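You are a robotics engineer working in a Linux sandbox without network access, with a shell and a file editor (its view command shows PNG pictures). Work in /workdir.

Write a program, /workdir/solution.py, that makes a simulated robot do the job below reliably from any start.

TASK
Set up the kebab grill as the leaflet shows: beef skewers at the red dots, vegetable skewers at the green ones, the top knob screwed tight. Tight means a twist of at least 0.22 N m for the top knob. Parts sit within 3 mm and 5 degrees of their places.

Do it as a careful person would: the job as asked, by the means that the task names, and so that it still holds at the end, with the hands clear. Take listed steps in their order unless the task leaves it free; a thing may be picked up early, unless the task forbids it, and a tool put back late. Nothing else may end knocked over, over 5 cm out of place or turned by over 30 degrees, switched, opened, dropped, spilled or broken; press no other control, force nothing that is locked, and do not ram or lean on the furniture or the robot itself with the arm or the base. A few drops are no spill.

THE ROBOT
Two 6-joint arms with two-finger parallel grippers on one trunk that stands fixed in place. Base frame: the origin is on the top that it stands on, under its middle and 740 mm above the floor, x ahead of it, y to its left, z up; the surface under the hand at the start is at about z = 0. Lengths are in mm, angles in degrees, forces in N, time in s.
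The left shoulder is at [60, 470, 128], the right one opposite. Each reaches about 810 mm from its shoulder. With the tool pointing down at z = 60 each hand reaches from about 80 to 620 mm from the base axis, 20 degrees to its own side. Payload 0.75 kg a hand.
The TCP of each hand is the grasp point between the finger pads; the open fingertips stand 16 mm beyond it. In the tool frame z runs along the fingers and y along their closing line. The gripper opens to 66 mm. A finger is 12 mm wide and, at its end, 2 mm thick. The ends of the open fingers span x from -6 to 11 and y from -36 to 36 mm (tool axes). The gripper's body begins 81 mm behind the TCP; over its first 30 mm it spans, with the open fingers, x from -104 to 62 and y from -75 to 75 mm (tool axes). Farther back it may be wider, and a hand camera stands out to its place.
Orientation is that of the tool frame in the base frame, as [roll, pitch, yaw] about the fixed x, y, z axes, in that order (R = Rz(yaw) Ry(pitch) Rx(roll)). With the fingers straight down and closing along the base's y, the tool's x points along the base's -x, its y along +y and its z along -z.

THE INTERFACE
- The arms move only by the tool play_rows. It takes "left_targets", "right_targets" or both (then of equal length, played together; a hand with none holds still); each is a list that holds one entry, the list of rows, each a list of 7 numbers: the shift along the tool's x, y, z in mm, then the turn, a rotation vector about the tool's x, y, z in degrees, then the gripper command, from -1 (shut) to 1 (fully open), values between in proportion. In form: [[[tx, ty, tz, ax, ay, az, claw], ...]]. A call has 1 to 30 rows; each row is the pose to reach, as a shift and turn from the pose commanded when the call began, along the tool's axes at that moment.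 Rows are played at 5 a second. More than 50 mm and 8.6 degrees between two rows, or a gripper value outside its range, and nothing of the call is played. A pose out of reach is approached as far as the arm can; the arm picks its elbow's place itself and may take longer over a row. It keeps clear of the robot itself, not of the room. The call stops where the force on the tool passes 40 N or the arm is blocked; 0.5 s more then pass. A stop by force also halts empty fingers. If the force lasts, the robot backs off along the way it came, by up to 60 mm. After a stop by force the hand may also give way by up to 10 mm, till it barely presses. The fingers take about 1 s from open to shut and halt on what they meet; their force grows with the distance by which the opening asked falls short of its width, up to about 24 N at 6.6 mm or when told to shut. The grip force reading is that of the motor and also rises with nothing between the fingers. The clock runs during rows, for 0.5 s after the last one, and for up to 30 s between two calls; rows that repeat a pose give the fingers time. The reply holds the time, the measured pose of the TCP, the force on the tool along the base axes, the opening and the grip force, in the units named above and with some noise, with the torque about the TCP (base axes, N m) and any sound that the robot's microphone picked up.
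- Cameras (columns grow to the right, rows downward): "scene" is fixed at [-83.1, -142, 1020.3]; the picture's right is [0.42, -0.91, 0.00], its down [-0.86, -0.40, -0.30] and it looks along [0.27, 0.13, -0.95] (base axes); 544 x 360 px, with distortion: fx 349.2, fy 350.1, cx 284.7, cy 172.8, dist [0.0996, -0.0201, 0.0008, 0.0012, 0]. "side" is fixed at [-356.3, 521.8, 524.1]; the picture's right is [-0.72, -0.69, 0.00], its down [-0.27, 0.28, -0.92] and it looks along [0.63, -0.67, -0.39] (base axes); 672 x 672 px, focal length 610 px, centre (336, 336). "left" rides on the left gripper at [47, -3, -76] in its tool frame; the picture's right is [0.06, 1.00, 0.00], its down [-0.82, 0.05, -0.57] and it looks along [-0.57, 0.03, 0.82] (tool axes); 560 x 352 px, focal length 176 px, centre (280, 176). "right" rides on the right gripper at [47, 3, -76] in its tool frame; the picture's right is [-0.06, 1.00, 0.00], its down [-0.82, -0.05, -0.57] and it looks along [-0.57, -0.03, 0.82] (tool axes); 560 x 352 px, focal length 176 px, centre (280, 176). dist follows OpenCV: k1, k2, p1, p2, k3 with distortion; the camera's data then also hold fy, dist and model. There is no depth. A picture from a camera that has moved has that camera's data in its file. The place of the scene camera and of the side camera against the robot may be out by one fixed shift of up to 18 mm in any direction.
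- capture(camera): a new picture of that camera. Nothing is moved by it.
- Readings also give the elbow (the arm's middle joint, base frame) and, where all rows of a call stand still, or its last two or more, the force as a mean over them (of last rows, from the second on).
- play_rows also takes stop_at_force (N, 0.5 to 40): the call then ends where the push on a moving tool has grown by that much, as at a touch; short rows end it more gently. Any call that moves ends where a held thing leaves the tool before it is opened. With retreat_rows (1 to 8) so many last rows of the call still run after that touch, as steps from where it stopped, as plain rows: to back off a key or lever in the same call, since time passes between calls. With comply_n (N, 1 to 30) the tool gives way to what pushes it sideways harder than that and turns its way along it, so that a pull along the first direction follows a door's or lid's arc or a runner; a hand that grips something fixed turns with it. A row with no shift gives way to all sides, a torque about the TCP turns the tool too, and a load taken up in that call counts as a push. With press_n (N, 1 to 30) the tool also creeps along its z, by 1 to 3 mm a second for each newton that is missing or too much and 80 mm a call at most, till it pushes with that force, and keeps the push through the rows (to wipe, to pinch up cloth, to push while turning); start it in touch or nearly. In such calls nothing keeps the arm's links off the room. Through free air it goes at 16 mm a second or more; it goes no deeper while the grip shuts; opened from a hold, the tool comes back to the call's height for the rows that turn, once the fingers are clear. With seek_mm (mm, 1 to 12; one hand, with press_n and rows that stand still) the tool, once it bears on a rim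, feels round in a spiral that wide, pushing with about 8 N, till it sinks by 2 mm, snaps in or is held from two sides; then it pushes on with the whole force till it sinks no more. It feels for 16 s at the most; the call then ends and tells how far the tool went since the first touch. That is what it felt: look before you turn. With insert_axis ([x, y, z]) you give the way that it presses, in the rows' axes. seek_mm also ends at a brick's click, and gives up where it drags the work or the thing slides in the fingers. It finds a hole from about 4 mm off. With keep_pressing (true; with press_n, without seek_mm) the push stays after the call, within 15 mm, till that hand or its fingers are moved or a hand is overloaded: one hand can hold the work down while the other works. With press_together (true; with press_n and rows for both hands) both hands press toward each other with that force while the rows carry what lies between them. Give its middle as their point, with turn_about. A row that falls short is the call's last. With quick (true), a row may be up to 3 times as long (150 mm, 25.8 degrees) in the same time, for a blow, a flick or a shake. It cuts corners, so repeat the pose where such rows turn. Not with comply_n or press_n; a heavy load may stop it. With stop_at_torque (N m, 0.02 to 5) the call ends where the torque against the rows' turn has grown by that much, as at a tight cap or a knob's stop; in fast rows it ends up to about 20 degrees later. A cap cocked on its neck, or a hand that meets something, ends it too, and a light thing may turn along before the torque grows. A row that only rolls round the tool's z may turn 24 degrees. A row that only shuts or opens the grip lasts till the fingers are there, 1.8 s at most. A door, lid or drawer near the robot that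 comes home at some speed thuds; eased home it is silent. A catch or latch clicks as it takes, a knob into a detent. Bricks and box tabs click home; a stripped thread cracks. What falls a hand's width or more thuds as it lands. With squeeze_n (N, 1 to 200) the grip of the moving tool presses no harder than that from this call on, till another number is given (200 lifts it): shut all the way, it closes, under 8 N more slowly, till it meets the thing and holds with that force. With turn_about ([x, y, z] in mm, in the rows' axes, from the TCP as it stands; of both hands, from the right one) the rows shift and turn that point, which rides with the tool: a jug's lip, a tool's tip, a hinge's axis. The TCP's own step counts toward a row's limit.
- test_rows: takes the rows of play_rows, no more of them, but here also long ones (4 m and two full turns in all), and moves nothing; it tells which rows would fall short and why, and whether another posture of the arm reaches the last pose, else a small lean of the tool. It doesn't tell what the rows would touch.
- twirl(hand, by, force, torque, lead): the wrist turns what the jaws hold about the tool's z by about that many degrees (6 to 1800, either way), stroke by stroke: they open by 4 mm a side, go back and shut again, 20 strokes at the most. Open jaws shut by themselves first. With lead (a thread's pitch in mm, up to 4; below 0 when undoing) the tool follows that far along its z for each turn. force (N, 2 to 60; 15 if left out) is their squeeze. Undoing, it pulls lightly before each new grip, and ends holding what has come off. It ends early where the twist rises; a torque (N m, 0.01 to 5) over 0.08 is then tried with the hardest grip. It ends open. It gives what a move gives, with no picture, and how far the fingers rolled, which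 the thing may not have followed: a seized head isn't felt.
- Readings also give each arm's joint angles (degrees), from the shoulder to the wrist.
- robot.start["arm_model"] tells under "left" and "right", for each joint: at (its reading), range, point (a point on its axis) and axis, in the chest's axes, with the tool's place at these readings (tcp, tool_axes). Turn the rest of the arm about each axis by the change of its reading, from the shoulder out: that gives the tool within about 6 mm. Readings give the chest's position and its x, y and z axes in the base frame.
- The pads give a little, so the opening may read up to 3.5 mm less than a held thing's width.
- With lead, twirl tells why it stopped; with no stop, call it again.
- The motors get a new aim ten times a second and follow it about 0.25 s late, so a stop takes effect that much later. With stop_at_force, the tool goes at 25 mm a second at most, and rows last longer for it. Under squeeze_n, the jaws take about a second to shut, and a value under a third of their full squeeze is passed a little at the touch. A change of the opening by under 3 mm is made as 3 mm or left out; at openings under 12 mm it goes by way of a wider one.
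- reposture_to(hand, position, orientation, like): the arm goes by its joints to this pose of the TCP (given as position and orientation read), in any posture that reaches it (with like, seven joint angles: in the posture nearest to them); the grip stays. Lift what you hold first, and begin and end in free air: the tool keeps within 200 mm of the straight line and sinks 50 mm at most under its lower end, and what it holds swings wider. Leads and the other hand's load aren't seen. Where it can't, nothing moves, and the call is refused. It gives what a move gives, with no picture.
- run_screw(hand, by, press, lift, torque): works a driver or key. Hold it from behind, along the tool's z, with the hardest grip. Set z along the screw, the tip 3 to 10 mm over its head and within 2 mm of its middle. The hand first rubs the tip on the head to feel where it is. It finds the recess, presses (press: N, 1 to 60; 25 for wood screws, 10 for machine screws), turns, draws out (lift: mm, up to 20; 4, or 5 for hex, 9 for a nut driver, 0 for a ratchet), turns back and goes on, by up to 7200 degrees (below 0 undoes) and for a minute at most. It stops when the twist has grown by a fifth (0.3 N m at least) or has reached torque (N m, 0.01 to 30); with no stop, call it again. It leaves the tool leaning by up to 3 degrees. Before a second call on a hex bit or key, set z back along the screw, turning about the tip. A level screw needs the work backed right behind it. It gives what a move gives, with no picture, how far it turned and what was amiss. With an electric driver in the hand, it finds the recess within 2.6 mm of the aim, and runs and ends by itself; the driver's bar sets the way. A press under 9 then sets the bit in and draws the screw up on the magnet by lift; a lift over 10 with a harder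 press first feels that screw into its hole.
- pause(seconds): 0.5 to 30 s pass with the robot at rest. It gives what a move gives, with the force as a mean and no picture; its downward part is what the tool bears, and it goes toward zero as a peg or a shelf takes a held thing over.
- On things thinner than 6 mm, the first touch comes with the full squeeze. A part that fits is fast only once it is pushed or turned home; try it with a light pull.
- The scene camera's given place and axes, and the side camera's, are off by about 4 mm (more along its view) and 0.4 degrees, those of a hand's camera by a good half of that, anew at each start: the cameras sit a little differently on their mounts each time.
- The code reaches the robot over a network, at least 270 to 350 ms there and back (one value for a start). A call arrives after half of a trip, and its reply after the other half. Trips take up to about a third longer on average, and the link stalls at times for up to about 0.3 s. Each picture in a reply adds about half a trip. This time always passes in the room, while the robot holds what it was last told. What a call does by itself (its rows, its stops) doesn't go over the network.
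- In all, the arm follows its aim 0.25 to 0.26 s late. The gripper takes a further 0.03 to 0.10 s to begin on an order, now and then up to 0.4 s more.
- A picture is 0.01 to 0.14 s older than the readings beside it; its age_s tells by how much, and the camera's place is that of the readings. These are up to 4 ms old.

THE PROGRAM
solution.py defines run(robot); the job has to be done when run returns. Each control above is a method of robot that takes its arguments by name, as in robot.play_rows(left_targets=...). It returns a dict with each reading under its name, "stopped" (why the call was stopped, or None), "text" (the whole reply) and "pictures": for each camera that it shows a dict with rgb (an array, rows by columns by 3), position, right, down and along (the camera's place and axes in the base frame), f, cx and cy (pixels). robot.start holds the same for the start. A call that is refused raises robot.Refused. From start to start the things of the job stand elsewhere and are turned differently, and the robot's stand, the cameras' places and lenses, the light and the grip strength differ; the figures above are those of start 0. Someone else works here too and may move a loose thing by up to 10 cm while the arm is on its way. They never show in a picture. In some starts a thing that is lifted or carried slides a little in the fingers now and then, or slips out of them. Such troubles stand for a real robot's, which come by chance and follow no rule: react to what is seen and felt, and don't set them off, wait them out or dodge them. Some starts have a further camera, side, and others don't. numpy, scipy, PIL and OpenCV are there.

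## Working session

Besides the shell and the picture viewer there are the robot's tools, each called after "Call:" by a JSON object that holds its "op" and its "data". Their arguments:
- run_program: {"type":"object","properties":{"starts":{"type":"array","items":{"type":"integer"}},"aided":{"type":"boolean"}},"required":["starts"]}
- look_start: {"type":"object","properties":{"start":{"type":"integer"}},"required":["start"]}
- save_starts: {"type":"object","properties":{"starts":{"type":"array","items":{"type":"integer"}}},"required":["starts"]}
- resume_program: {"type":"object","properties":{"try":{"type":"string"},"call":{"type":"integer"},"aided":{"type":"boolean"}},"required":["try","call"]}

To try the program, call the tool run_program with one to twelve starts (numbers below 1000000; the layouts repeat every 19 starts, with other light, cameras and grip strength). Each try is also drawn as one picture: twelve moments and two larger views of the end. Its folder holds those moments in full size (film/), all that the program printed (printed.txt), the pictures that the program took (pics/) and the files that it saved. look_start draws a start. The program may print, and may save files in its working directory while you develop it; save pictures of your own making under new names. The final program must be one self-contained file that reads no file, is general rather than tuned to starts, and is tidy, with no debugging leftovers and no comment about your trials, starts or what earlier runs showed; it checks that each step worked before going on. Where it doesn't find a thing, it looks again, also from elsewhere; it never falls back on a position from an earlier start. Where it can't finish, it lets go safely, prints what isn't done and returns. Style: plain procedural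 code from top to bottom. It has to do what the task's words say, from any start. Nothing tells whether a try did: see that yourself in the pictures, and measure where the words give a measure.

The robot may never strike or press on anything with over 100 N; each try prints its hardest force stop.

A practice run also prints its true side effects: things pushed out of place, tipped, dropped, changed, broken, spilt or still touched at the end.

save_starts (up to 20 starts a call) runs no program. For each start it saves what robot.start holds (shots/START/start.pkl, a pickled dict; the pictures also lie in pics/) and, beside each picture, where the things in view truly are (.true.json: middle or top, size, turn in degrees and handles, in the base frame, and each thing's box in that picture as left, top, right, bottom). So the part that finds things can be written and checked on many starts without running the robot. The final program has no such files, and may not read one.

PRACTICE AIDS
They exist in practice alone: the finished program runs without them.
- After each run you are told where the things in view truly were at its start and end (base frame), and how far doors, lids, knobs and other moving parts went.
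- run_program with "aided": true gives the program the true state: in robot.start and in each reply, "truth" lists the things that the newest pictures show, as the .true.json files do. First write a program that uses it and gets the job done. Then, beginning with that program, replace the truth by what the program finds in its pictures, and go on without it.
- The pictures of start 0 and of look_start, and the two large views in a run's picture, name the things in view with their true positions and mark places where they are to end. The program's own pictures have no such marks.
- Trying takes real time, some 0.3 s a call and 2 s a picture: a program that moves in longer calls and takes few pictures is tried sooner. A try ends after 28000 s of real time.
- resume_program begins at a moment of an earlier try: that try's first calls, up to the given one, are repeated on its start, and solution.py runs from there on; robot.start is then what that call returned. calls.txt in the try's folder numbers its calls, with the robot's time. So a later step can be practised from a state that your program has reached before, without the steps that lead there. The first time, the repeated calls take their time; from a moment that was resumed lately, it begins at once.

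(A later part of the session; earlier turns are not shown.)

```bash
cd /workdir && cat src/h_work.py
```

```text
# ---------------------------------------------------------------- taking and setting parts

# height of the fingers' lowest corner on the part, how far they reach past its axis, its width, room to open, tilts by preference
GRASPS = {"collar": (1.5, 5, 56, 10, (53, 46, 57)), "guard": (141, 12, 45, 21, (50, 60, 40, 70)),
          "cup": (19, 11, 20, 24, (25, 33, 15, 42, 50)), "star": (5.5, 6, 25, 22, (20, 30, 10, 40, 50)),
          "knob": (3, 8, 33, 22, (20, 10, 28, 36)), **{k: (156, 12, 9.6, 26, (25, 35, 15, 45, 55)) for k in SKEWERS}}
# height of the part's foot on the grill, how far above that it meets its guide, and how far above it comes in
SEATS = {"collar": (45, 175, 222), "guard": (56, 10, 214), "cup": (45, 12, 28), "star": (220, 34, 48), "knob": (247, 8, 24),
         **{k: (60, 27, 42) for k in SKEWERS}}
AZIMUTHS = rad(np.arange(0, 360, 10))
# how much better it is to have the camera above the fingers than under them
OVERHEAD = {"collar": 0, "guard": 8, "cup": 3, "star": 0, "knob": 4, **{k: -12 for k in SKEWERS}}
BACK, LIFT, PITCH = 45.0, 45.0, 1.25
# the skewers are all left leaning the same way round the post, and the star is turned to meet them
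LEAN, STAR_TURN = rad(2.0), rad(5.0)


def grasp_pose(kind, tilt, roll, azimuth=0.0):
    """The tool's pose in the frame of the part that it holds."""
    low, past = GRASPS[kind][:2]
    return frame([0, 0, low + past * np.cos(tilt) + 6 * np.sin(tilt)], tool_axes(azimuth, tilt, roll)) @ frame([0, 0, past - 16])


def room_for(h, T, opening, skip=()):
    """How much room the arm has at each of these tool poses; the fingertips may come closer than the rest."""
    balls = hand_balls(opening)
    balls[:, 3] -= np.clip(balls[:, 2] + 20, 0, 30) * 0.3
    q = ik(h, T).reshape(-1, 6)
    return np.minimum(clearance(h, q, balls, tuple(skip) + (OTHER[h],)), 8 + joint_room(h, q)).reshape(T.shape[:-2])


def all_grasps(kind):
    """Tool poses on a part by tilt, by side of the camera and by azimuth."""
    return np.array([[grasp_pose(kind, rad(tilt), roll, AZIMUTHS) for roll in (0, np.pi)] for tilt in GRASPS[kind][4]])


def room_to_take(h, part, G):
    width, spare = GRASPS[part["kind"]][2:4]
    T = part["T"] @ G
    return room_for(h, np.stack([T, T @ frame([0, 0, -BACK]), raised(T, LIFT)]), width + spare, [part["name"]]).min(0)


def room_to_set(h, kind, T, top):
    poses = [T @ frame([0, 0, -BACK])] + [raised(T, z) for z in np.linspace(0, top, 2 + top // 70)]
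    return room_for(h, np.stack(poses), GRASPS[kind][2] + 0.75 * GRASPS[kind][3]).min(0)


def seat_of(kind, place):
    """Where a part belongs: on the post, or on the peg of that number."""
    return grill["T"] @ frame(polar(0 if place is None else PEGS, (place or 0) * np.pi / 3, SEATS[kind][0]))


def choose_move(loose, places):
    """Takes the place that is hardest to fill, and gives it with the best part, hand and grasp, and the room that the arm has."""
    kind = loose[0]["kind"]
    G = all_grasps(kind)
    take = np.array([[room_to_take(h, part, G) for h in HANDS] for part in loose])[..., None]
    q = np.array([[ik(h, part["T"] @ G) for h in HANDS] for part in loose])[..., None, :]
    liking = np.array([0, OVERHEAD[kind]])[:, None, None] - max(OVERHEAD[kind], 0) - 1.5 * np.arange(len(G))[:, None, None, None]
    liking = liking + 0.03 * np.minimum(take, 40) - 0.5 * np.abs(q[..., 3])
    choices = []
    for place in places:
        T = seat_of(kind, place) @ G
        room = np.minimum(take, np.array([room_to_set(h, kind, T, SEATS[kind][2]) for h in HANDS])[..., None, :])
        if kind == "star":
            room = np.where(np.abs(wrap(AZIMUTHS[:, None] - AZIMUTHS, np.pi / 3)) < 0.01, room, -99)
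        swirl = np.abs(q[..., 5] - np.array([ik(h, T)[..., None, :, 5] for h in HANDS]))
        worth = np.minimum(room, 18) + 3 * np.minimum(room - 6, 0) + liking - 3 * np.maximum(swirl - 2, 0)
        k = np.unravel_index(np.argmax(worth), worth.shape)
        choices.append((np.maximum(worth.max((1, 2, 3, 4, 5)), 0).sum(), place, loose[k[0]], HANDS[k[1]], G[k[2:5]], room[k]))
    return min(choices, key=lambda c: c[0])[1:]


def hold(h, part, G):
    """Notes the tool's pose on the part that it holds."""
    part["grasp"] = G
    balls = part_balls(part["kind"])
    arms[h]["load"] = np.c_[apply(inv(G), balls[:, :3]), balls[:, 3]]


def holding(h, part):
    return abs(arms[h]["opening"] + 1.5 - GRASPS[part["kind"]][2]) < 4.5


def food_edges(view, C):
    """Edges between the pieces of food on a skewer, as the camera at C in its frame sees them."""
    a, z = np.meshgrid(bearing(C[:3, 3]) + np.linspace(-0.7, 0.7, 9), np.arange(45, 150, 0.2), indexing="ij")
    P = polar(11, a, z)
    edges = np.dstack([P, polar(1, a + np.pi / 2), 0 * P + UP, 0 * P]).reshape(-1, 12)
    uv, normal, strength = edge_profiles(view, C, edges, 0)
    fall, strength = sample(view["rgb"], uv - normal) - sample(view["rgb"], uv + normal), strength[:, 1].reshape(a.shape)
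    edges[:, 9:] = unit(fall)
    return edges[((strength == ndimage.maximum_filter1d(strength, 35)) & (strength > 7)).ravel()]


def take(h, part, G):
    """Goes for the part, with a look from above and one from near, and lifts it."""
    kind, arm, views = part["kind"], arms[h], []
    width, spare = GRASPS[kind][2:4]
    park(OTHER[h])
    set_grip(h, width + spare)
    for lifts in ((80, 55, 30), (0,)):
        qs = ik(h, np.array([raised(part["T"] @ G @ frame([0, 0, -BACK]), z) for z in lifts]))
        if not any(travel(h, q) for q in qs[clearance(h, qs) > (12 if lifts[0] else 0)][:1]):
            if lifts[0]:
                continue
            trouble("there is no way to the " + kind)
        views.append(look(h))
        T, share = locate(views[-1:], kind, part["T"], 14 if len(views) == 1 else 5)
        log("locate", part["name"], share, T[:3, 3] - part["T"][:3, 3])
        if share < (0.4 if kind in SKEWERS else 0.55):
            trouble("the %s isn't where it was" % kind)
        part["T"] = locate(views, kind, T, 3)[0] if len(views) > 1 else T
        mark_part(part)
    log("both", part["T"][:3, 3] - T[:3, 3])
    T = part["T"]
    glide(h, T @ G @ frame([0, 0, -BACK + 10]), 0.3)
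    glide(h, T @ G, 0.3)
    settle(h, (0, 0, 8), 1.2, 3)
    miss = miss_at(h, (0, 0, 8))
    if norm(miss) > 6:
        trouble("the fingers don't get round the " + kind)
    set_grip(h, 0)
    log("shut", miss, arm["opening"], bot["reply"][h + "_grasp_force"])
    if not holding(h, part):
        trouble("the %s isn't caught" % kind)
    view = look(h) if kind in SKEWERS else None
    G = inv(T) @ (view["tool"] if view else arm["T"])
    aside = apply(inv(G), [0, 0, GRASPS[kind][0] + 8])[1] * G[:3, 1]
    G = (nudge(np.r_[0, 0, 0, np.cross(UP, aside) / GRASPS[kind][0]]) if view else frame(aside)) @ G
    part["food"] = food_edges(view, G @ arm["mount"]) if view else np.zeros((0, 12))
    del posts[part["name"]]
    hold(h, part, G)
    glide(h, raised(fk(h, arm["goal"]), LIFT), 0.25)


def measure_hold(h, part):
    """Looks how the part sits in the fingers; returns the picture."""
    if not holding(h, part):
        trouble("the %s has left the fingers" % part["kind"])
    kind, G, view = part["kind"], part["grasp"], look(h)
    pinch = frame(apply(G, [0, 0, 16 - GRASPS[kind][1]]) * UP, turn(2, bearing(G[:3, 1]) - np.pi / 2))

    def model(C):
        return np.vstack([part_edges(kind, C), part["food"]])

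    step, tip = (1.5, 3.0) if kind == "star" else (1.0, 1.0) if kind in SKEWERS + ("guard",) else (0.75, 2.5)
    x, z, pitch, yaw = (a.ravel() for a in np.meshgrid(np.arange(-4.5 // step, 5 // step + 1) * step, np.arange(-12, 4.1, 1.5),
                                                       rad(np.arange(-15, 15.1, tip)), rad(np.arange(-16, 17, 2) if kind == "star" else 0)))
    poses = view["tool"] @ inv(G) @ pinch @ frame(np.c_[x, 0 * x, z], turn(1, pitch) @ turn(2, yaw)) @ inv(pinch)
    score = edge_scores(view, model(G @ arms[h]["mount"]), inv(view["T"]) @ poses)
    spread = [1.0, 0.3, 1.0] + ([0.03] * 3 if kind == "star" else [0.008, 0.008 if kind == "knob" else 0.02, 1e-4])
    T, share = best_fit([view], model, poses, score, 0.004 * np.hypot(x, z) + (0.6 if kind == "knob" else 0.25) * np.abs(pitch), pinch, spread, 7)
    log("hold", kind, share, *(lambda D: (D[:3, 3], deg(rotvec(D[:3, :3]))))(inv(pinch) @ G @ inv(view["tool"]) @ T @ pinch))
    view.update(kind=kind, G0=G, G1=inv(T) @ view["tool"], holder=view["tool"], food=part["food"], share=share)
    if share > 0.45:
        hold(h, part, inv(T) @ view["tool"])
    return view


def check_base(view, h):
    """Follows small shifts of the base in a hand's picture; False if the base isn't where it was."""
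    for *centre, r in arms[h]["load"]:
        cover(view, centre + r * np.vstack([np.eye(3), -np.eye(3)]) * 1.3, 2, arms[h]["mount"])
    B = grill["T"]
    shot = view, lambda u: inv(B @ nudge(np.r_[u[:3], 0, 0, u[3]])) @ view["T"], base_edges
    u, _, share, count = fit([shot], np.zeros(4), [0.8, 0.8, 0.4, 0.005])
    log("base", share, count, u * [1, 1, 1, 57])
    if share > 0.6 and count > 14:
        grill["T"] = B @ nudge([u[0], u[1], 0, 0, 0, u[3]])
        mark_base()
    return share > 0.4 or count < 25


def bring(h, part, seats, top):
    """Carries the part to above that one of the seats which suits the arm best, and gives its number."""
    room = room_to_set(h, part["kind"], seats @ part["grasp"], top)
    qs = ik(h, raised(seats @ part["grasp"], top))
    worth = np.minimum(room, 20) - 0.5 * np.abs(qs[:, 3]) - 0.3 * np.abs(qs - arms[h]["q"]).sum(1)
    best = [k for k in np.argsort(-worth)[:3] if room[k] > 1]
    for level in (True, False):
        for k in best:
            log("bring", level, room[k], deg(qs[k]))
            if travel(h, qs[k], 14, level):
                return k
    trouble("there is no way to the place of the " + part["kind"])


def foot_height(h, part, seat):
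    return apply(inv(seat) @ arms[h]["T"], inv(part["grasp"])[:3, 3])[2]


def sink(h, part, seat, z, pace=0.15):
    """Sends the part's foot to that height over the seat; gives the height that it gets to."""
    glide(h, raised(seat @ part["grasp"], z), pace)
    log("  at", float(z), apply(inv(seat) @ arms[h]["T"], inv(part["grasp"])[:3, 3]), bot["reply"][h + "_force"])
    return foot_height(h, part, seat)


def wiggle(h, part, seat, z):
    """Circles and twists the part, ever wider, where it bears at that height; True as soon as it sinks."""
    a = np.arange(19) * np.pi / 6
    for size in (1.5, 3.0, 4.5, 6.0):
        ways = frame(polar(size * np.minimum(1, np.minimum(a, a[::-1])), 1.3 * a, z - 8), turn(2, rad(1.5 * size) * np.sin(a)))
        play(h, ik(h, seat @ ways @ part["grasp"]))
        log("  wiggle", size, foot_height(h, part, seat), bot["reply"][h + "_force"])
        if foot_height(h, part, seat) < z - 3:
            return True
    return False


def lower(h, part, seat, entry, top):
    """Lowers the part onto its guide and down till it bears; False, with the part raised again, if it doesn't go home."""
    kind, foot = part["kind"], inv(part["grasp"])[:3, 3]
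    if top > entry + 25:
        sink(h, part, seat, top, 0.2)
        settle(h, foot, 1.5, 2)
    levels = [*np.linspace(top, entry + 6, 2 + (top - entry) // 24)[1:], *np.linspace(entry - 11, -7, 1 + int(np.ceil(max(entry - 4, 0) / 22)))]
    for level in levels:
        aim = seat @ frame(R=turn(2, STAR_TURN * (kind == "star" and level > 15)))
        z = sink(h, part, aim, level)
        if level == entry + 6:
            settle(h, foot, 0.7, 4)
        elif z > max(level + 7, 5):
            if kind in SKEWERS or not wiggle(h, part, aim, z):
                break
            z = sink(h, part, aim, level)
    else:
        if z < -3.5:
            z = sink(h, part, seat, -13)
        if -6 < z < 5:
            sink(h, part, seat, z - 0.5)
            return True
    sink(h, part, seat, top, 0.3)
    return False


def release(h, part):
    width, spare = GRASPS[part["kind"]][2:4]
    set_grip(h, width + 0.75 * spare, 2)
    arms[h]["load"] = np.zeros((0, 4))
    glide(h, fk(h, arms[h]["goal"]) @ frame([0, 0, -BACK]), 0.3)


def knob_poses(seat, G, a, z):
    return seat @ frame(polar(0, a, z), turn(2, a)) @ G


def stroke_room(h, seat, G):
    """Whether the arm can go on turning the knob, at each of the azimuths."""
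    T = knob_poses(seat, G, AZIMUTHS, 0)
    q = ik(h, T)
    room = room_for(h, np.stack([T, raised(T, -12)]), 48, ["knob"]).min(0)
    return (room > 9) & (np.abs(q - np.roll(q, 1, 0)).max(1) < 0.6)


def stroke_length(fits, k):
    """How many steps the knob can be turned clockwise from azimuth k."""
    return max(int(np.argmin(np.r_[np.roll(fits[::-1], k + 1)[:30], False])) - 1, 0)


def screw_down(seat, z):
    """Turns the knob down the stud, stroke by stroke, till it is tight."""
    ways = [(h, grasp_pose("knob", rad(tilt), 0)) for h in HANDS for tilt in (20, 28)]
    lengths = np.array([[stroke_length(fits, k) for k in range(36)] for fits in (stroke_room(h, seat, G) for h, G in ways)])
    i, k = np.unravel_index(np.argmax(lengths - np.array([0, 2, 0, 2])[:, None]), lengths.shape)
    (h, G), high, low = ways[i], AZIMUTHS[k], AZIMUTHS[k] - lengths[i, k] * AZIMUTHS[1]
    arm, middle = arms[h], (high + low) / 2
    log("range", deg(low), deg(high), z, i)
    park(OTHER[h])
    set_grip(h, 52)
    if not travel(h, ik(h, knob_poses(seat, G, middle, z) @ frame([0, 0, -BACK]))):
        trouble("there is no way back to the knob")
    T, share = locate([look(h)], "knob", raised(seat, z), 3, 3.0)
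    log("knob at", share, apply(inv(seat), T[:3, 3]))
    glide(h, knob_poses(seat, G, middle, z), 0.3)
    bot["hand"] = h
    for stroke in range(int(14 * 2 * np.pi / (high - low))):
        follow(h, ik(h, knob_poses(seat, G, np.linspace(low if stroke else middle, high, 60), z)), 1.15)
        settle(h, (0, 0, 8), 1.5, 2)
        if stroke % 3 == 0:
            T, share = locate([look(h)], "knob", raised(seat, z), 3, 3.0)
            log("knob at", share, apply(inv(seat), T[:3, 3]))
        set_grip(h, 0)
        drop = PITCH * (high - low) / (2 * np.pi)
        stopped = follow(h, ik(h, knob_poses(seat, G, np.linspace(high, low, 60), np.linspace(z, z - drop, 60))), 1.0, stop_at_torque=0.2)
        z = max(z - drop, -12)
        log("stroke", stroke, stopped, z, apply(inv(seat), apply(arm["T"], inv(G)[:3, 3])), bot["reply"][h + "_force"], 100 * np.array(bot["reply"][h + "_moment"]), arm["opening"])
        if stopped:
            return True
        set_grip(h, 46)
    return False


def mount(place, part, h, G, room):
    kind = part["kind"]
    _, entry, top = SEATS[kind]
    log("MOUNT", part["name"], place, h, room, deg(np.arccos(-G[2, 2])), "under" if G[2, 0] < 0 else "over", deg(ik(h, part["T"] @ G)))
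    if room < 1:
        trouble("there is no room to take the " + kind)
    take(h, part, G)
    turns = frame(R=turn(2, AZIMUTHS[::6] if kind == "star" else AZIMUTHS))
    spin = turns[bring(h, part, seat_of(kind, place) @ turns, top)]
    for attempt in range(8 if kind in SKEWERS else 3):
        check_base(measure_hold(h, part), h)
        seat = seat_of(kind, place) @ spin
        aside = polar(5.5, bearing(seat[:3, :3] @ part["grasp"][:3, 2]) + np.pi * attempt + attempt // 2 * np.pi / 3) * (kind in SKEWERS and attempt > 1)
        if lower(h, part, frame(aside) @ seat, entry, top):
            break
    else:
        trouble("the %s doesn't go on" % kind)
    if kind == "knob":
        z = foot_height(h, part, seat) - 1.5
        release(h, part)
        posts["knob"] = np.array([[*seat[:2, 3], 17, seat[2, 3], seat[2, 3] + 22]])
        checkpoint("knob on")
        tight = screw_down(seat, z)
        log("TIGHT", tight)
        part.update(T=seat, placed=True, place=place)
        return
    if kind in SKEWERS:
        pivot = raised(seat, 13)[:3, 3]
        outward = unit((pivot - grill["T"][:3, 3]) * [1, 1, 0])
        glide(h, nudge(np.r_[pivot, -LEAN * outward]) @ frame(-pivot) @ raised(seat, foot_height(h, part, seat)) @ part["grasp"], 0.1)
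    release(h, part)
    view = look(h)
    T, share = locate([view], kind, seat, 9, 0.7)
    log("PLACED", part["name"], share, apply(frame(R=turn(2, -(place or 0) * np.pi / 3)) @ inv(seat_of(kind, place)), T[:3, 3]))
    part.update(T=seat, placed=True, place=place)
    grill["on"][part["name"]] = [[*apply(inv(grill["T"]), seat[:3, 3])[:2], r, SEATS[kind][0] + foot, SEATS[kind][0] + top] for r, foot, top in SHAPES[kind]]
    mark_base()
    check_base(view, h)


def let_go(h, part):
    """Opens the hand and backs it away."""
    if len(arms[h]["load"]) and holding(h, part):
        trouble("still held")
    log("LET GO", arms[h]["T"][:3, 3], look(h)["n"])
    arms[h]["load"] = np.zeros((0, 4))
    set_grip(h, GRASPS[part["kind"]][2] + GRASPS[part["kind"]][3])
    glide(h, fk(h, arms[h]["goal"]) @ frame([0, 0, -BACK]), 0.3)
    set_grip(h, FULL)


def find_again(part):
    """Looks for a part that isn't where it was."""
    for h in HANDS:
        park(h)
    views = [look("scene")]
    views[0]["T"] = bot["scene"]
    for h in HANDS:
        eyes = part["T"][:3, 3] * [1, 1, 0] + polar(dice.uniform(0, 200, 400), dice.uniform(-np.pi, np.pi, 400), dice.uniform(280, 380, 400))
        qs = viewpoints(h, part["T"][:3, 3] * [1, 1, 0], eyes, dice.uniform(-np.pi, np.pi, 400), 20)
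        good = np.flatnonzero(clearance(h, qs) > 30)
        if len(good) and travel(h, qs[good[np.argmin(norm(eyes[good, :2] - part["T"][:2, 3], axis=1))]]):
            views.append(look(h))
            park(h)
    found = find_standing(views, part["kind"], 1, taken_places(part)) if part["kind"] not in SKEWERS else []
    log("AGAIN", part["name"], [T[:3, 3] - part["T"][:3, 3] for T in found])
    if not found:
        trouble("the %s isn't found" % part["kind"])
    part["T"] = found[0]
    mark_part(part)


STEPS = (("collar", [None]), ("guard", [None]), ("cup", range(6)), (SKEWERS[0], (1, 3, 5)), (SKEWERS[1], (0, 2, 4)), ("star", [None]), ("knob", [None]))


def assemble():
    for kind, places in STEPS:
        for attempt in range(len(places) + 4):
            free = [k for k in places if k not in [p["place"] for p in parts if p["kind"] == kind and p["placed"]]]
            if not free:
                break
            place, part, h, G, room = choose_move([p for p in parts if p["kind"] == kind and not p["placed"]], free)
            try:
                mount(place, part, h, G, room)
            except RuntimeError as why:
                log("TROUBLE", why)
                checkpoint("trouble")
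                let_go(h, part)
                find_again(part)
            checkpoint(part["name"])
        else:
            trouble("the %s fails again and again" % kind)
```

```bash
cd /workdir && cat src/x_dev.py src/y_exp2.py src/y_full.py lib.py v.py t41.py
```

```text
import pickle, time, traceback, base64
LOG=[]; META=[]; COUNT={'calls':0,'pics':0}
np.set_printoptions(precision=1,suppress=True,linewidth=200)
def log(*a):
    if len(LOG)%10==0: open('log.txt','w').write('\n'.join(LOG)+'\n')
    LOG.append('%d %.0fs p%d '%(COUNT['calls'],bot['reply']['clock'],COUNT['pics'])+' '.join('%.2f'%x if isinstance(x,(float,np.floating)) else str(np.array(x)).replace('\n','') if isinstance(x,list) else str(x) for x in a))
class Spy:
    def __init__(s,r): s.r=r; s.start=r.start; s.Refused=r.Refused
    def __getattr__(s,n):
        def f(**k):
            COUNT['calls']+=1; COUNT['pics']+=n=='capture'
            o=getattr(s.r,n)(**k)
            if n!='capture':
                if o.get('stopped') or n not in('play_rows','pause','reposture_to'): log(n,'|',o.get('stopped'),'|',o['text'][:400] if n!='play_rows' else '')
                TRACE.append((COUNT['calls'],n,{a:b for a,b in o.items() if a not in('pictures','truth')}))
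            else:
                TRUTH[COUNT['pics']]=o.get('truth')
                if COUNT['pics']==1: log('keys',str(list(o)))
            return o
        return f
TRACE=[]; TRUTH={}; STATES={}
_look=look
def look(camera):
    v=_look(camera); v['n']=COUNT['pics']; v['opening']=arms[camera]['opening'] if camera in HANDS else 0; META.append(v)
    if len(META)>26: [META[-27].pop(k,None) for k in ('rgb','open','shades','slope')]
    return v
def checkpoint(tag):
    STATES[COUNT['calls']]=pickle.dumps(dict(arms=arms,posts=posts,slabs=slabs,grill={k:x for k,x in grill.items()},parts=parts,count=COUNT,bot={k:x for k,x in bot.items() if k not in('robot','reply')})); log('CHECKPOINT',tag)
def restore(robot,blob):
    S=pickle.loads(base64.b64decode(blob)); bot['robot']=robot
    for d,k in ((arms,'arms'),(posts,'posts'),(slabs,'slabs'),(grill,'grill'),(COUNT,'count')): d.clear(); d.update(S[k])
    bot.update(S['bot']); parts[:]=S['parts']; COUNT['pics']=0; call('pause',seconds=0.5)
def run(robot):
    t0=time.time()
    try: dev_main(Spy(robot))
    except Exception: LOG.append(traceback.format_exc()[-900:]); print(LOG[-1][-90:])
    finally:
        open('log.txt','w').write('\n'.join(LOG)+'\n')
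        keep=[{k:x for k,x in v.items() if k not in('rgb','open','shades','scores','slope')} for v in META]
        pickle.dump(dict(views=keep,arms=arms,grill=grill,parts=parts,posts=posts,trace=TRACE,truth=TRUTH,states=STATES),open('out.pkl','wb'))
        import resource; R=resource.getrusage(0); print('real %.0f cpu %.0f+%.0f MB %d'%(time.time()-t0,R.ru_utime,R.ru_stime,R.ru_maxrss/1000))
def free_spots(radius):
    at = GRID[::8, ::8].reshape(-1, 3)
    at = at[(at[:, 0] > 120) & (at[:, 0] < 450) & (np.abs(at[:, 1]) < 330)]
    room = gap_to_posts(at[:, None] + 5 * UP, 0, np.vstack(list(posts.values())))
    return at[np.argsort(-room)[:12]]
def side_look(h,part,P,n=1):
    o=OTHER[h]; T=arms[h]['T']@inv(part['grasp']); y=arms[h]['T'][:3,1]
    sweep=np.vstack([arm_posts(h),arm_posts(h,ik(h,raised(arms[h]['T'],-50)@frame([0,0,-BACK])))]); sweep[:,3]-=25
    walls=walls_round(T); posts['sweep']=sweep[sweep[:,2]>8]
    for k in range(n):
        v=peer(o,apply(T,P),walls,(100,260),[(-5,40),(25,50),(0,20)][k],lambda w:0.05+(w@y)**2)
        if v: v.update(kind=part['kind'],G1=part['grasp'],holder=v['tools'][h],side=True)
        else: log('no side look')
    del posts['sweep']
def pick(kind,places):
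    place,part,h,G,room=choose_move([p for p in parts if p['kind']==kind and not p['placed']],places)
    log('MOUNT',part['name'],place,h,room); take(h,part,G); return place,part,h
def group_a():
    for kind,places in (('collar',[None]),('guard',[None]),('cup',[1]),('cup',[4]),('cup',[2])):
        mount(*choose_move([p for p in parts if p['kind']==kind and not p['placed']],places))
    turns=frame(R=turn(2,AZIMUTHS))
    for kind,place in ((SKEWERS[0],1),(SKEWERS[1],4),(SKEWERS[1],2),('knob',None)):
        place,part,h=pick(kind,[place]); _,entry,top=SEATS[kind]
        seat=seat_of(kind,place)@turns[bring(h,part,seat_of(kind,place)@turns,top)]
        measure_hold(h,part)
        P=np.array([[x,y,z] for x,y in ((8,0),(-8,0),(0,8),(0,-8)) for z in ((-15,0,15,30) if kind!='knob' else (-10,0,8))])
        side_look(h,part,P,2)
        ok=lower(h,part,seat,entry,top); log('lowered',ok)
        v=look(OTHER[h]); v.update(kind=kind,G1=part['grasp'],holder=v['tools'][h],side=True)
        if kind=='knob': measure_hold(h,part)
        if not ok:
            park(OTHER[h]); drop(h,part,25,0); continue
        release(h,part); part.update(T=seat,placed=True,place=place)
        grill["on"][part["name"]] = [[*apply(inv(grill["T"]), seat[:3, 3])[:2], r, SEATS[kind][0] + foot, SEATS[kind][0] + top] for r, foot, top in SHAPES[kind]]; mark_base()
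        look(OTHER[h]); look(h)
def drop(h,part,height,tilt):
    seats=(frame(free_spots(60))[:,None]@frame(R=turn(2,AZIMUTHS[::2]))).reshape(-1,4,4)
    k=bring(h,part,seats,height+30); T=raised(seats[k],height+(30 if tilt else 0))@part['grasp']
    glide(h,T)
    for a in (tilt,-tilt,tilt/2,-tilt/2,0):
        if clearance(h,line(h,T,T@frame(R=turn(1,rad(a))))).min()>3: glide(h,T@frame(R=turn(1,rad(a))),0.8); break
    log('DROP',part['name'],a,seats[k][:3,3]); set_grip(h,FULL,4); log(bot['reply']['text'][-150:].replace('\n',';')); arms[h]['load']=np.zeros((0,4)); part['placed']=True; part['place']=9
    glide(h,fk(h,arms[h]['goal'])@frame([0,0,-BACK])); park(h); look('scene')
    name=part['kind'].split()[0]; ts=[np.array(t['centre']) for t in TRUTH[COUNT['pics']] if name in t['name']]
    ts=[t for t in ts if all(norm(t[:2]-p['T'][:2,3])>12 for p in parts if p is not part and p['kind']==part['kind'])]
    at=min(ts,key=lambda t:norm(t-seats[k][:3,3])) if ts else seats[k][:3,3]; log('lies',at); at=at*[1,1,0]
    posts[part['name']]=np.array([[*at[:2],95 if part['kind'] in SKEWERS+('guard','star') else 35,0,50]]); part['T']=frame(at)
    for k in range(2):
        size=90 if part['kind'] in SKEWERS+('guard',) else 40
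        v=look_down(at,10,size) if k==0 else peer(hh,at+polar(size,np.arange(6.),10),walls_round(frame(at)),(150,300),(35,55))
        if k==0: hh=v['hand'] if v else h
        if v: v.update(fallen=part['kind'])
def group_b():
    for kind,height,tilt in (('cup',110,70),(SKEWERS[0],25,0),('knob',170,60),('cup',150,50),('collar',130,60),(SKEWERS[1],40,0),('guard',5,25),('cup',60,80)):
        try:
            place,part,h=pick(kind,[None if kind in('knob','collar','guard') else 0]); drop(h,part,height,tilt)
        except RuntimeError as why:
            log('TROUBLE',why)
            for h in HANDS: arms[h]['load']=np.zeros((0,4)); set_grip(h,FULL,3); park(h)
def dev_main(robot):
    wake(robot); stand_clear(); survey(); log('survey',' '.join('%s%d,%d'%(p['name'][:2],*p['T'][:2,3]) for p in parts)); checkpoint('survey')
    (group_a if int(robot.start['left_position'][0]*10)%2 else group_b)()
def dev_main(robot):
    wake(robot); stand_clear(); survey(); log('survey',' '.join('%s%d,%d'%(p['name'][:2],*p['T'][:2,3]) for p in parts)); checkpoint('survey')
    assemble()
    h=bot['hand']; arm=arms[h]; T0=arm['T']; B=grill['T']
    for k in range(0,12):
        play(h,[ik(h,B@frame(R=turn(2,rad(-3*k)))@inv(B)@T0)]*3); m=bot['reply'][h+'_moment']
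        log('more',3*k,100*np.array(m),deg(arm['goal']-arm['q']),deg(rotvec(arm['T'][:3,:3]@T0[:3,:3].T)),arm['opening'],bot['reply']['text'].count('sound'))
        if m[2]>0.6: break
    set_grip(h,50,2); arm['load']=np.zeros((0,4)); renew_aim(h); glide(h,arm['T']@frame([0,0,-BACK])); check_base(look(h),h); park(h); look('scene')
import glob,pickle,sys,time
exec(''.join(open(f).read() for f in sorted(glob.glob('/workdir/src/[a-h]_*.py'))))
from v import sheet
np.set_printoptions(precision=2,suppress=True,linewidth=200)
def draw(v,T,e,scale=3,crop=None,dim=True):
    im=cv2.resize(np.clip(v['rgb']*((0.7+0.3*v['open'][...,None]) if dim else 1),0,255).astype(np.uint8),None,fx=scale,fy=scale,interpolation=cv2.INTER_CUBIC)
    if e is not None and len(e):
        for p in (project(v,e[:,:3],T)+.5)*scale-.5: cv2.circle(im,(int(round(p[0])),int(round(p[1]))),1 if scale>2 else 0,(255,0,255),-1)
    if crop is not None:
        pad=400*scale; im=np.pad(im,((pad,pad),(pad,pad),(0,0))); x0,y0=[int(np.clip(c,-380,700)*scale)+pad for c in crop[:2]]
        im=im[y0:y0+int((crop[3]-crop[1])*scale),x0:x0+int((crop[2]-crop[0])*scale)]
    return np.ascontiguousarray(im)
def load_out(d):
    O=pickle.load(open(d+'/out.pkl','rb'))
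    for v in O.get('views',[]): v['rgb']=v['rgb'].astype(np.float32); v['open']=v['open'].astype(np.float32)
    return O
def load_run(d):
    from PIL import Image
    O=pickle.load(open(d+'/out.pkl','rb')); files=sorted(f for f in glob.glob(d+'/pics/*.png') if not f.split('/')[-1].startswith('000'))
    V={}
    for v,f in zip(O['views'],files):
        v['rgb']=np.asarray(Image.open(f).convert('RGB'),np.float32); v['open']=np.ones(v['rgb'].shape[:2],np.float32); V[v['n']]=v
        if 'hand' in v: cover_fingers(v,O['arms'][v['hand']]['mount'],v['opening'])
    O['V']=V; return O
def held_pic(v,scale=2,crop=(140,20,420,300),G='G1'):
    if G in v:
        C=v[G]@inv(v['holder'])@v['T']; return draw(v,C,np.vstack([part_edges(v['kind'],C),v.get('food',np.zeros((0,12)))]),scale,crop,False)
    return draw(v,None,None,scale,crop,False)
posts['mast']=np.array([[0,0,55,0,110.]])
import sys
from PIL import Image, ImageDraw
def sheet(paths,out,scale=2,cols=2,crop=None,rot=True,labels=None):
    ims=[]
    for k,p in enumerate(paths):
        im=Image.open(p).convert('RGB') if isinstance(p,str) else Image.fromarray(p)
        c=crop[k] if isinstance(crop,list) else crop
        if c: im=im.crop(c)
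        if rot and (not isinstance(p,str) or 'left' in p or 'right' in p): im=im.rotate(180)
        im=im.resize((int(im.width*scale),int(im.height*scale)),Image.BICUBIC)
        ImageDraw.Draw(im).text((3,3),labels[k] if labels else (p.split('/')[-1] if isinstance(p,str) else str(k)),fill=(255,255,0),font_size=14)
        ims.append(im)
    w=max(i.width for i in ims);h=max(i.height for i in ims)
    W=Image.new('RGB',(w*min(cols,len(ims)),h*((len(ims)+cols-1)//cols)))
    for i,im in enumerate(ims): W.paste(im,((i%cols)*w,(i//cols)*h))
    W.save(out)
import re,sys,glob
for d in sys.argv[2:]:
    L=open(d+'/log.txt').read().split('MOUNT ')[1:]
    for b in L:
        if sys.argv[1] not in b.split('\n')[0]: continue
        ls=b.split('\n'); print(d[-2:],re.sub(r'\s+',' ',ls[0].split('[')[0]))
        out=''
        for l in ls[1:]:
            w=l.split(); 
            if len(w)<4: continue
            r=re.sub(r'\s+',' ',' '.join(w[3:])).replace('[ ','[').replace(' ]',']')
            if w[3]=='hold': out+='\n    '+w[2]+' '+re.sub(r'hold [a-z ]*','',r)+' z:'
            elif w[3]=='at': out+=' %s'%r.split('[')[1].split(']')[0].split()[2]
            elif w[3]=='wiggle': out+=' w%s'%w[5]
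            elif w[3] in('PLACED','TROUBLE','shut'): out+=' | '+w[2]+' '+re.sub(r'PLACED [a-z ]*\d','PLACED',r)
        print('  ',out)
```

```bash
cd /workdir && for s in 47 49 44; do echo == $s; cut -c1-210 runs/010_start$s/log.txt | grep -v "  at\|CHECKPOINT" | head -120; done | cut -c1-200 | head -230
```

```text
== 47
7 13s p1 keys ['stopped', 'text', 'taken', 'truth', 'pictures']
9 19s p2 sight left 10.15
12 32s p3 sight left 6.61
14 36s p4 sight left 0.16
17 49s p5 sight left 2.13
19 53s p6 sight left 1.67
22 65s p7 sight left 2.06
24 71s p8 sight left 1.14
28 82s p10 sight right 18.16
32 98s p11 sight right 10.99
36 112s p12 sight right 2.58
38 118s p13 sight right 1.07
41 128s p14 sight right 2.43
44 140s p15 sight right 0.37
46 147s p16 sight right 2.82
48 152s p17 misfit [0.5 0.7 0.6 1.1 0.6 0.5 0.9 0.8 0.9 0.8 1.  1.3 0.6 1. ]
49 152s p18 survey be411,252 be345,194 be287,259 ve349,255 ve407,190 ve283,197 st580,197 gu472,-60 co182,-369 cu197,-246 cu303,-155 cu332,-264 cu452,-377 cu141,-148 cu434,-259 kn436,-173
49 152s p18 MOUNT collar 1 None right 7.08 46.00 over [ 49.5  14.5 130.5  -7.6  80.6  -6.1]
52 179s p19 locate collar 1 0.86 [-1.  -1.4 -1.5]
54 181s p20 locate collar 1 0.91 [-0.2  0.1 -0.3]
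54 181s p20 both [ 0.1 -0.1 -0. ]
59 189s p20 shut [-0.3  0.4  1.7] 55.20 27.80
60 192s p20 bring True 6.14 [  72.     9.5   78.8  -23.9   52.  -145.1]
63 203s p21 hold collar 0.88 [0.5 0.1 0.4] [ 0.  -0.3  0. ]
63 203s p21 base 0.93 59 [ 0.2  0.3  0.  -0. ]
83 239s p22 PLACED collar 1 0.68 [1.1 0.1 0.9]
83 239s p22 base 0.84 116 [0.7 0.2 0.2 0. ]
83 239s p22 MOUNT guard 1 None right 19.94 50.00 over [  55.9   24.1   84.2  -51.2   44.9 -105.1]
86 247s p23 locate guard 1 0.68 [ 0.8 -0.5 -1.6]
88 250s p24 locate guard 1 0.68 [ 0.5 -1.1  0.5]
88 250s p24 both [-0.3 -0.   0.6]
91 256s p24 shut [ 0.5  0.  -1.2] 43.90 27.80
92 258s p24 bring True 19.38 [  72.4   18.6   38.5  -21.1   77.  -157. ]
94 263s p25 hold guard 0.65 [0.3 0.1 0.5] [-0.2  0.1  0. ]
94 263s p25 base 0.87 86 [-1.4 -0.2  0.1  0. ]
110 298s p25   wiggle 1.50 -0.61 [-0.9 -3.3 -2.1]
116 305s p26 PLACED guard 1 0.76 [-0.4 -1.7  1.7]
116 305s p26 base 0.90 71 [ 0.6 -0.1  0.   0. ]
116 305s p26 MOUNT cup 5 1 left 6.51 25.00 over [ -78.4   46.2   58.2  -15.7   55.  -141.6]
122 328s p27 locate cup 5 0.78 [-0.2  0.7 -1.4]
124 331s p28 locate cup 5 0.88 [ 0.6 -0.2  0.1]
124 331s p28 both [-0.1 -0.  -0.3]
127 336s p28 shut [-0.7  0.7 -1.2] 17.00 28.10
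128 338s p28 bring True 5.53 [-47.2  26.5  78.6 -24.5  83.5 -68.1]
130 346s p29 hold cup 0.81 [0.7 0.5 1.2] [ 0.2  0.1 -0. ]
130 346s p29 base 0.69 45 [ 0.6 -0.1  0.2 -0. ]
139 359s p30 PLACED cup 5 0.89 [-0.3  0.4  0.4]
139 359s p30 base 0.81 72 [ 0.2 -0.3  0.4 -0. ]
139 359s p30 MOUNT cup 3 4 right 16.56 25.00 over [35.6 23.6 99.1  2.4 82.2  4.7]
143 374s p31 locate cup 3 0.84 [-1.   0.4 -0.5]
145 376s p32 locate cup 3 0.96 [-0.3 -0.1  0.1]
145 376s p32 both [0.  0.  0.1]
148 382s p32 shut [-0.8 -0.3 -0.8] 17.00 27.70
149 384s p32 bring True 16.32 [ 55.9  17.4  93.2  23.2  54.8 119.5]
151 391s p33 hold cup 0.80 [ 0.1  0.1 -0.1] [-0.1  0.   0. ]
151 391s p33 base 0.83 59 [-1.   0.8 -0.8 -0.1]
159 403s p34 PLACED cup 3 0.92 [ 0.1 -0.5 -1.1]
159 403s p34 base 0.93 85 [-0.1  0.4 -1.   0.1]
159 403s p34 MOUNT cup 1 2 right 20.42 33.00 over [ 58.9  17.3 113.2  -0.6  82.4  -0.9]
162 412s p35 locate cup 1 0.78 [-1.4  1.   0.1]
164 415s p36 locate cup 1 0.76 [-0.2  0.1  1.4]
164 415s p36 both [0.1 0.1 0.1]
167 420s p36 shut [ 0.3 -0.1 -1.2] 17.00 27.50
168 423s p36 bring True 19.61 [ 81.9  44.8  49.4 -33.2  84.7 -90.3]
171 431s p37 hold cup 0.84 [2.1 0.2 0.1] [-0.1 -0.3 -0. ]
171 431s p37 base 0.79 62 [ 0.2 -1.3  0.1 -0.2]
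182 447s p38 PLACED cup 1 0.90 [-0.4  0.6 -0.5]
182 447s p38 base 0.82 83 [ 0.1  0.3 -0.2 -0.1]
182 447s p38 MOUNT beef skewer 3 1 left 21.25
187 463s p39 locate beef skewer 3 0.71 [-10.5  -6.8   0.6]
189 465s p40 locate beef skewer 3 0.93 [-1.3  1.6  1.4]
189 465s p40 both [-0.3  0.2  0.4]
194 472s p40 shut [-0.6 -0.2  0. ] 8.70 27.60
196 476s p41 bring True 26.51 [-57.9   3.2  80.5   1.   71.6  -3.2]
199 484s p42 hold beef skewer 0.86 [ 0.7  0.1 -1.5] [-0.  -0.6 -0. ]
201 492s p42 peer right 1.00 233.22 [-0.8 -0.6  0.1] 1.04
203 496s p43 peer right 1.00 210.27 [-0.9 -0.2  0.4] 0.77
213 509s p44 lowered True
218 514s p47 MOUNT vegetable skewer 3 4 left 20.62
222 527s p48 locate vegetable skewer 3 0.86 [-8.8 -7.9 -0.1]
224 529s p49 locate vegetable skewer 3 0.88 [-0.9  0.9  0.6]
224 529s p49 both [ 0.1 -0.  -0. ]
229 536s p49 shut [-0.9  0.3  1.5] 8.50 28.20
231 540s p50 bring True 19.48 [-73.5  31.1  39.2  18.6  92.7 -44.9]
233 544s p51 hold vegetable skewer 0.86 [ 0.4 -0.1 -0.3] [ 0.2  0.4 -0. ]
234 552s p51 peer right 1.00 168.55 [-0.2 -1.   0.1] 0.99
236 558s p52 peer right 1.00 166.30 [-0.5 -0.7  0.5] 0.81
245 570s p53 lowered True
250 575s p56 MOUNT vegetable skewer 1 2 left 26.04
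255 591s p57 locate vegetable skewer 1 1.00 [-10.2  -5.8  -0.1]
257 593s p58 locate vegetable skewer 1 0.77 [-1.   2.1  1.8]
257 593s p58 both [ 0.3 -1.3 -0.1]
261 600s p58 shut [0.2 1.  0.6] 8.70 27.20
263 603s p59 bring True 24.56 [-64.5   0.3  84.2  -0.8  70.6   0.8]
265 607s p60 hold vegetable skewer 0.80 [ 0.2  0.1 -0.6] [-0.2 -0.5 -0. ]
266 616s p60 peer right 1.00 172.64 [-0.8 -0.5  0.3] 0.95
268 619s p61 peer right 1.00 195.15 [-0.7 -0.4  0.5] 0.76
278 633s p62 lowered True
283 637s p65 MOUNT knob 1 None right 11.04
288 655s p66 locate knob 1 1.00 [-0.9 -0.4 -2.5]
290 658s p67 locate knob 1 0.83 [ 0.2 -0.1 -1.6]
290 658s p67 both [-0.1  0.1 -0.8]
293 663s p67 shut [ 1.1  0.3 -2.2] 32.00 28.50
294 666s p67 bring True 11.84 [  67.9   32.7   31.    -8.1   97.4 -159.5]
296 671s p68 hold knob 0.51 [-0.8  0.2  4.7] [-0.  -0.1  0. ]
298 678s p68 peer left 1.00 228.22 [-0.9  0.5 -0. ] 0.95
301 690s p69 peer left 1.00 192.14 [0.1 0.9 0.5] 0.38
308 700s p70 lowered True
310 700s p72 hold knob 0.71 [ 0.5  0.5 -0. ] [-0.1 -0.1  0. ]
== 49
7 13s p1 keys ['stopped', 'text', 'taken', 'truth', 'pictures']
9 20s p2 sight left 22.74
12 33s p3 sight left 9.03
14 37s p4 sight left 1.93
17 49s p5 sight left 1.68
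19 54s p6 sight left 1.13
22 67s p7 sight left 1.03
25 79s p8 sight left 0.64
29 90s p10 sight right 22.58
32 103s p11 sight right 6.72
35 116s p12 sight right 1.80
38 128s p13 sight right 2.11
41 138s p14 sight right 1.30
43 142s p15 sight right 1.77
46 154s p16 sight right 1.02
49 163s p17 misfit [1.  0.6 0.4 0.5 0.6 0.5 0.5 0.6 1.  0.5 0.8 0.9 0.9 0.5]
50 163s p18 survey be348,261 be289,326 be413,320 ve410,258 ve351,323 ve286,264 st556,175 gu481,17 co488,-173 cu316,-226 cu124,-169 cu415,-176 cu151,-306 cu206,213 cu325,-323 kn482,-77
50 163s p18 MOUNT collar 1 None right 7.08 46.00 over [ 49.1  30.4 101.4 -66.3  42.4 -71.5]
54 194s p19 locate collar 1 0.92 [ 0.1 -1.3 -0.1]
56 196s p20 locate collar 1 0.93 [-0.1 -0.1 -0.3]
56 196s p20 both [ 0.1  0.  -0.1]
62 205s p20 shut [-0.1  0.7  0.6] 52.60 33.10
63 208s p20 bring True 6.54 [  75.     9.6   78.9  -31.5   56.3 -133.3]
66 216s p21 hold collar 0.89 [ 0.3 -0.7  0.4] [ 0.1 -0.   0. ]
66 216s p21 base 0.97 61 [-0.  -0.2  0.   0.1]
82 248s p22 PLACED collar 1 0.69 [ 0.7 -0.1  0.7]
82 248s p22 base 0.64 115 [ 0.3  0.2 -0.   0.1]
82 248s p22 MOUNT guard 1 None right 22.50 50.00 over [ 40.3  35.2  65.3  43.   45.9 118.9]
87 266s p23 locate guard 1 0.75 [ 2.1  2.5 -4.1]
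89 269s p24 locate guard 1 0.68 [ 0.3 -2.   0.3]
89 269s p24 both [-0.7 -0.8  1.6]
92 274s p24 shut [-1.1  0.2 -2.1] 44.10 32.70
93 277s p24 bring True 22.73 [ 56.6  16.1  42.6  24.1  76.5 152.8]
95 284s p25 hold guard 0.68 [-0.1 -0.7  2.4] [-0.3  0.4  0. ]
95 284s p25 base 0.96 114 [-0.1 -0.3  0.1 -0.1]
112 320s p25   wiggle 1.50 1.76 [3.4 2.2 0.6]
118 327s p26 PLACED guard 1 0.68 [-1.2 -0.8 -0.7]
118 327s p26 base 0.90 90 [ 0.1 -0.1 -0.1 -0.1]
118 327s p26 MOUNT cup 5 1 left 16.56 25.00 over [-66.9  15.4 112.6   9.9  75.4  18.6]
122 342s p27 locate cup 5 0.98 [0.6 0.5 0.7]
124 345s p28 locate cup 5 1.00 [-0.3  0.9 -0.6]
124 345s p28 both [ 0.  -0.1 -0. ]
127 350s p28 shut [-0.4 -0.1  0.2] 16.90 33.10
128 353s p28 bring True 16.16 [-47.5  24.8  81.8 -25.5  76.8 -78.7]
131 361s p29 hold cup 0.72 [ 2.6  0.6 -0.3] [ 0.   0.1 -0. ]
131 361s p29 base 0.68 59 [ 0.   0.6 -0.8  0. ]
142 377s p30 PLACED cup 5 0.91 [-0.4 -0.3 -0.1]
142 377s p30 base 0.77 84 [-0.2  0.2 -0.3 -0.3]
142 377s p30 MOUNT cup 6 4 right 20.42 33.00 over [ 29.2  23.3 103.3  -0.5  86.5  -0.7]
146 389s p31 locate cup 6 0.94 [-0.3  0.5  0.4]
148 392s p32 locate cup 6 0.93 [0.1 0.1 1. ]
148 392s p32 both [ 0. -0. -0.]
153 399s p32 shut [ 0.1 -0.4 -1. ] 16.90 32.70
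154 402s p32 bring True 20.32 [ 54.1  14.1 100.9  34.9  49.7 107.3]
157 410s p33 hold cup 0.89 [ 1.5 -0.3 -0.5] [ 0.1  0.2 -0. ]
157 410s p33 base 0.77 65 [ 0.  -0.6 -0.3  0.2]
164 421s p34 PLACED cup 6 0.94 [-0.7  0.1 -0.4]
164 421s p34 base 0.80 82 [-0.1  0.1 -0.3  0. ]
164 421s p34 MOUNT cup 1 2 right 20.42 33.00 over [42.7 31.2 89.2  1.5 92.5  2.4]
167 430s p35 locate cup 1 0.86 [-0.6  0.2  0. ]
169 432s p36 locate cup 1 0.94 [ 0.1 -0.2  0.6]
169 432s p36 both [0.  0.1 0. ]
173 438s p36 shut [-0.3 -0.6 -1. ] 16.90 33.00
174 441s p36 bring True 20.20 [ 81.8  48.5  42.5 -32.7  91.5 -86.3]
177 452s p37 hold cup 0.88 [ 2.  -0.2  0.1] [ 0.1  0.  -0. ]
177 452s p37 base 0.74 54 [-0.6 -0.5 -0.5  0.3]
185 465s p38 PLACED cup 1 0.91 [-0.5 -0.  -0.4]
185 465s p38 base 0.79 68 [-0.3 -0.3 -0.  -0.1]
185 465s p38 MOUNT beef skewer 3 1 left 22.04
190 484s p39 locate beef skewer 3 0.95 [ 0.1  2.7 -0.8]
192 486s p40 locate beef skewer 3 0.83 [-0.6 -1.  -0.6]
192 486s p40 both [0.7 1.2 0.9]
195 491s p40 shut [ 0.5 -0.3 -0.9] 8.50 33.10
197 494s p41 bring True 34.29 [-48.   17.1  61.6 -24.2  94.1  70.8]
200 504s p42 hold beef skewer 0.84 [ 1.   0.2 -1.7] [ 0.7  0.3 -0. ]
203 514s p42 peer right 1.00 175.65 [ 0.7 -0.6  0.2] 0.99
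205 517s p43 peer right 1.00 188.91 [ 0.7 -0.6  0.5] 0.83
213 528s p44 lowered False
216 537s p45 bring True 35.62 [-56.1 -12.3 106.7 -24.2  92.9 104.2]
219 544s p45 DROP beef skewer 3 0 [140. 200.   0.]
220 546s p45  allow a turn about the tool's z of: [60.0, -280.0];chest position: [-0.0, 0.1, 128.0];chest axes: [[1.0, 0.0, 0.0], [0.0, 1.0, 0.0], [0.0, 0.0, 1.0]]
224 556s p46 lies [ 62. 130.  13.]
226 565s p46 peer left 1.00 212.28 [0.  0.2 1. ] 1.00
228 569s p47 peer left 1.00 180.53 [0.6 0.4 0.7] 1.00
229 569s p48 MOUNT vegetable skewer 3 4 left 20.76
233 581s p49 locate vegetable skewer 3 0.78 [0.4 1.1 0.1]
235 584s p50 locate vegetable skewer 3 0.70 [-0.3 -0.3 -0.4]
235 584s p50 both [ 0.5  0.4 -0.5]
238 589s p50 shut [-0.3 -0.7 -0.3] 8.50 33.10
240 592s p51 bring True 20.43 [-74.3  29.1  42.6  16.5  89.2 -39.9]
242 599s p52 hold vegetable skewer 0.70 [-0.8  0.2  0.8] [-0.6  0.   0. ]
243 606s p52 peer right 1.00 142.82 [-0.4 -0.9  0.1] 1.01
245 610s p53 peer right 1.00 184.74 [-0.2 -0.9  0.4] 0.80
255 624s p54 lowered True
260 628s p57 MOUNT vegetable skewer 2 2 left 20.76
264 643s p58 locate vegetable skewer 2 0.81 [ 0.6  2.3 -1.2]
266 645s p59 locate vegetable skewer 2 0.95 [-1.2 -0.7 -0.3]
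266 645s p59 both [0.7 0.7 0.6]
270 652s p59 shut [-0.3  0.1 -1.1] 8.50 32.80
272 655s p60 bring True 23.49 [-54.1  16.5  62.4 -25.8  99.3  83.4]
275 663s p61 hold vegetable skewer 0.86 [-1.1  0.1  1.1] [ 0.9 -0.3  0. ]
277 673s p61 peer right 1.00 198.26 [ 0.9 -0.3  0.3] 0.70
281 691s p62 peer right 1.00 178.74 [-0.8  0.1  0.6] 0.36
287 701s p63 lowered True
292 705s p66 MOUNT knob 1 None right 13.11
298 730s p67 locate knob 1 0.89 [ 0.3 -1.8 -1.3]
300 733s p68 locate knob 1 0.60 [ 0.5  0.9 -0.5]
300 733s p68 both [-0.5 -0.4 -2.5]
306 742s p68 shut [-0.9  0.3 -1.8] 32.70 33.10
307 744s p68 bring True 19.55 [ 62.   28.4  38.7   8.4  95.  156.2]
311 764s p69 hold knob 0.51 [1.3 0.  1.4] [ 0.  -0.1 -0. ]
314 777s p69 peer left 1.00 192.32 [-0.8  0.6  0.2] 0.67
316 781s p70 peer left 0.92 220.08 [-0.7  0.5  0.5] 0.59
323 791s p71 lowered True
325 791s p73 hold knob 0.67 [ 0.2 -0.4  0.2] [ 0.   4.9 -0. ]
== 44
7 13s p1 keys ['stopped', 'text', 'taken', 'truth', 'pictures']
9 19s p2 sight left 34.48
12 32s p3 sight left 17.13
```

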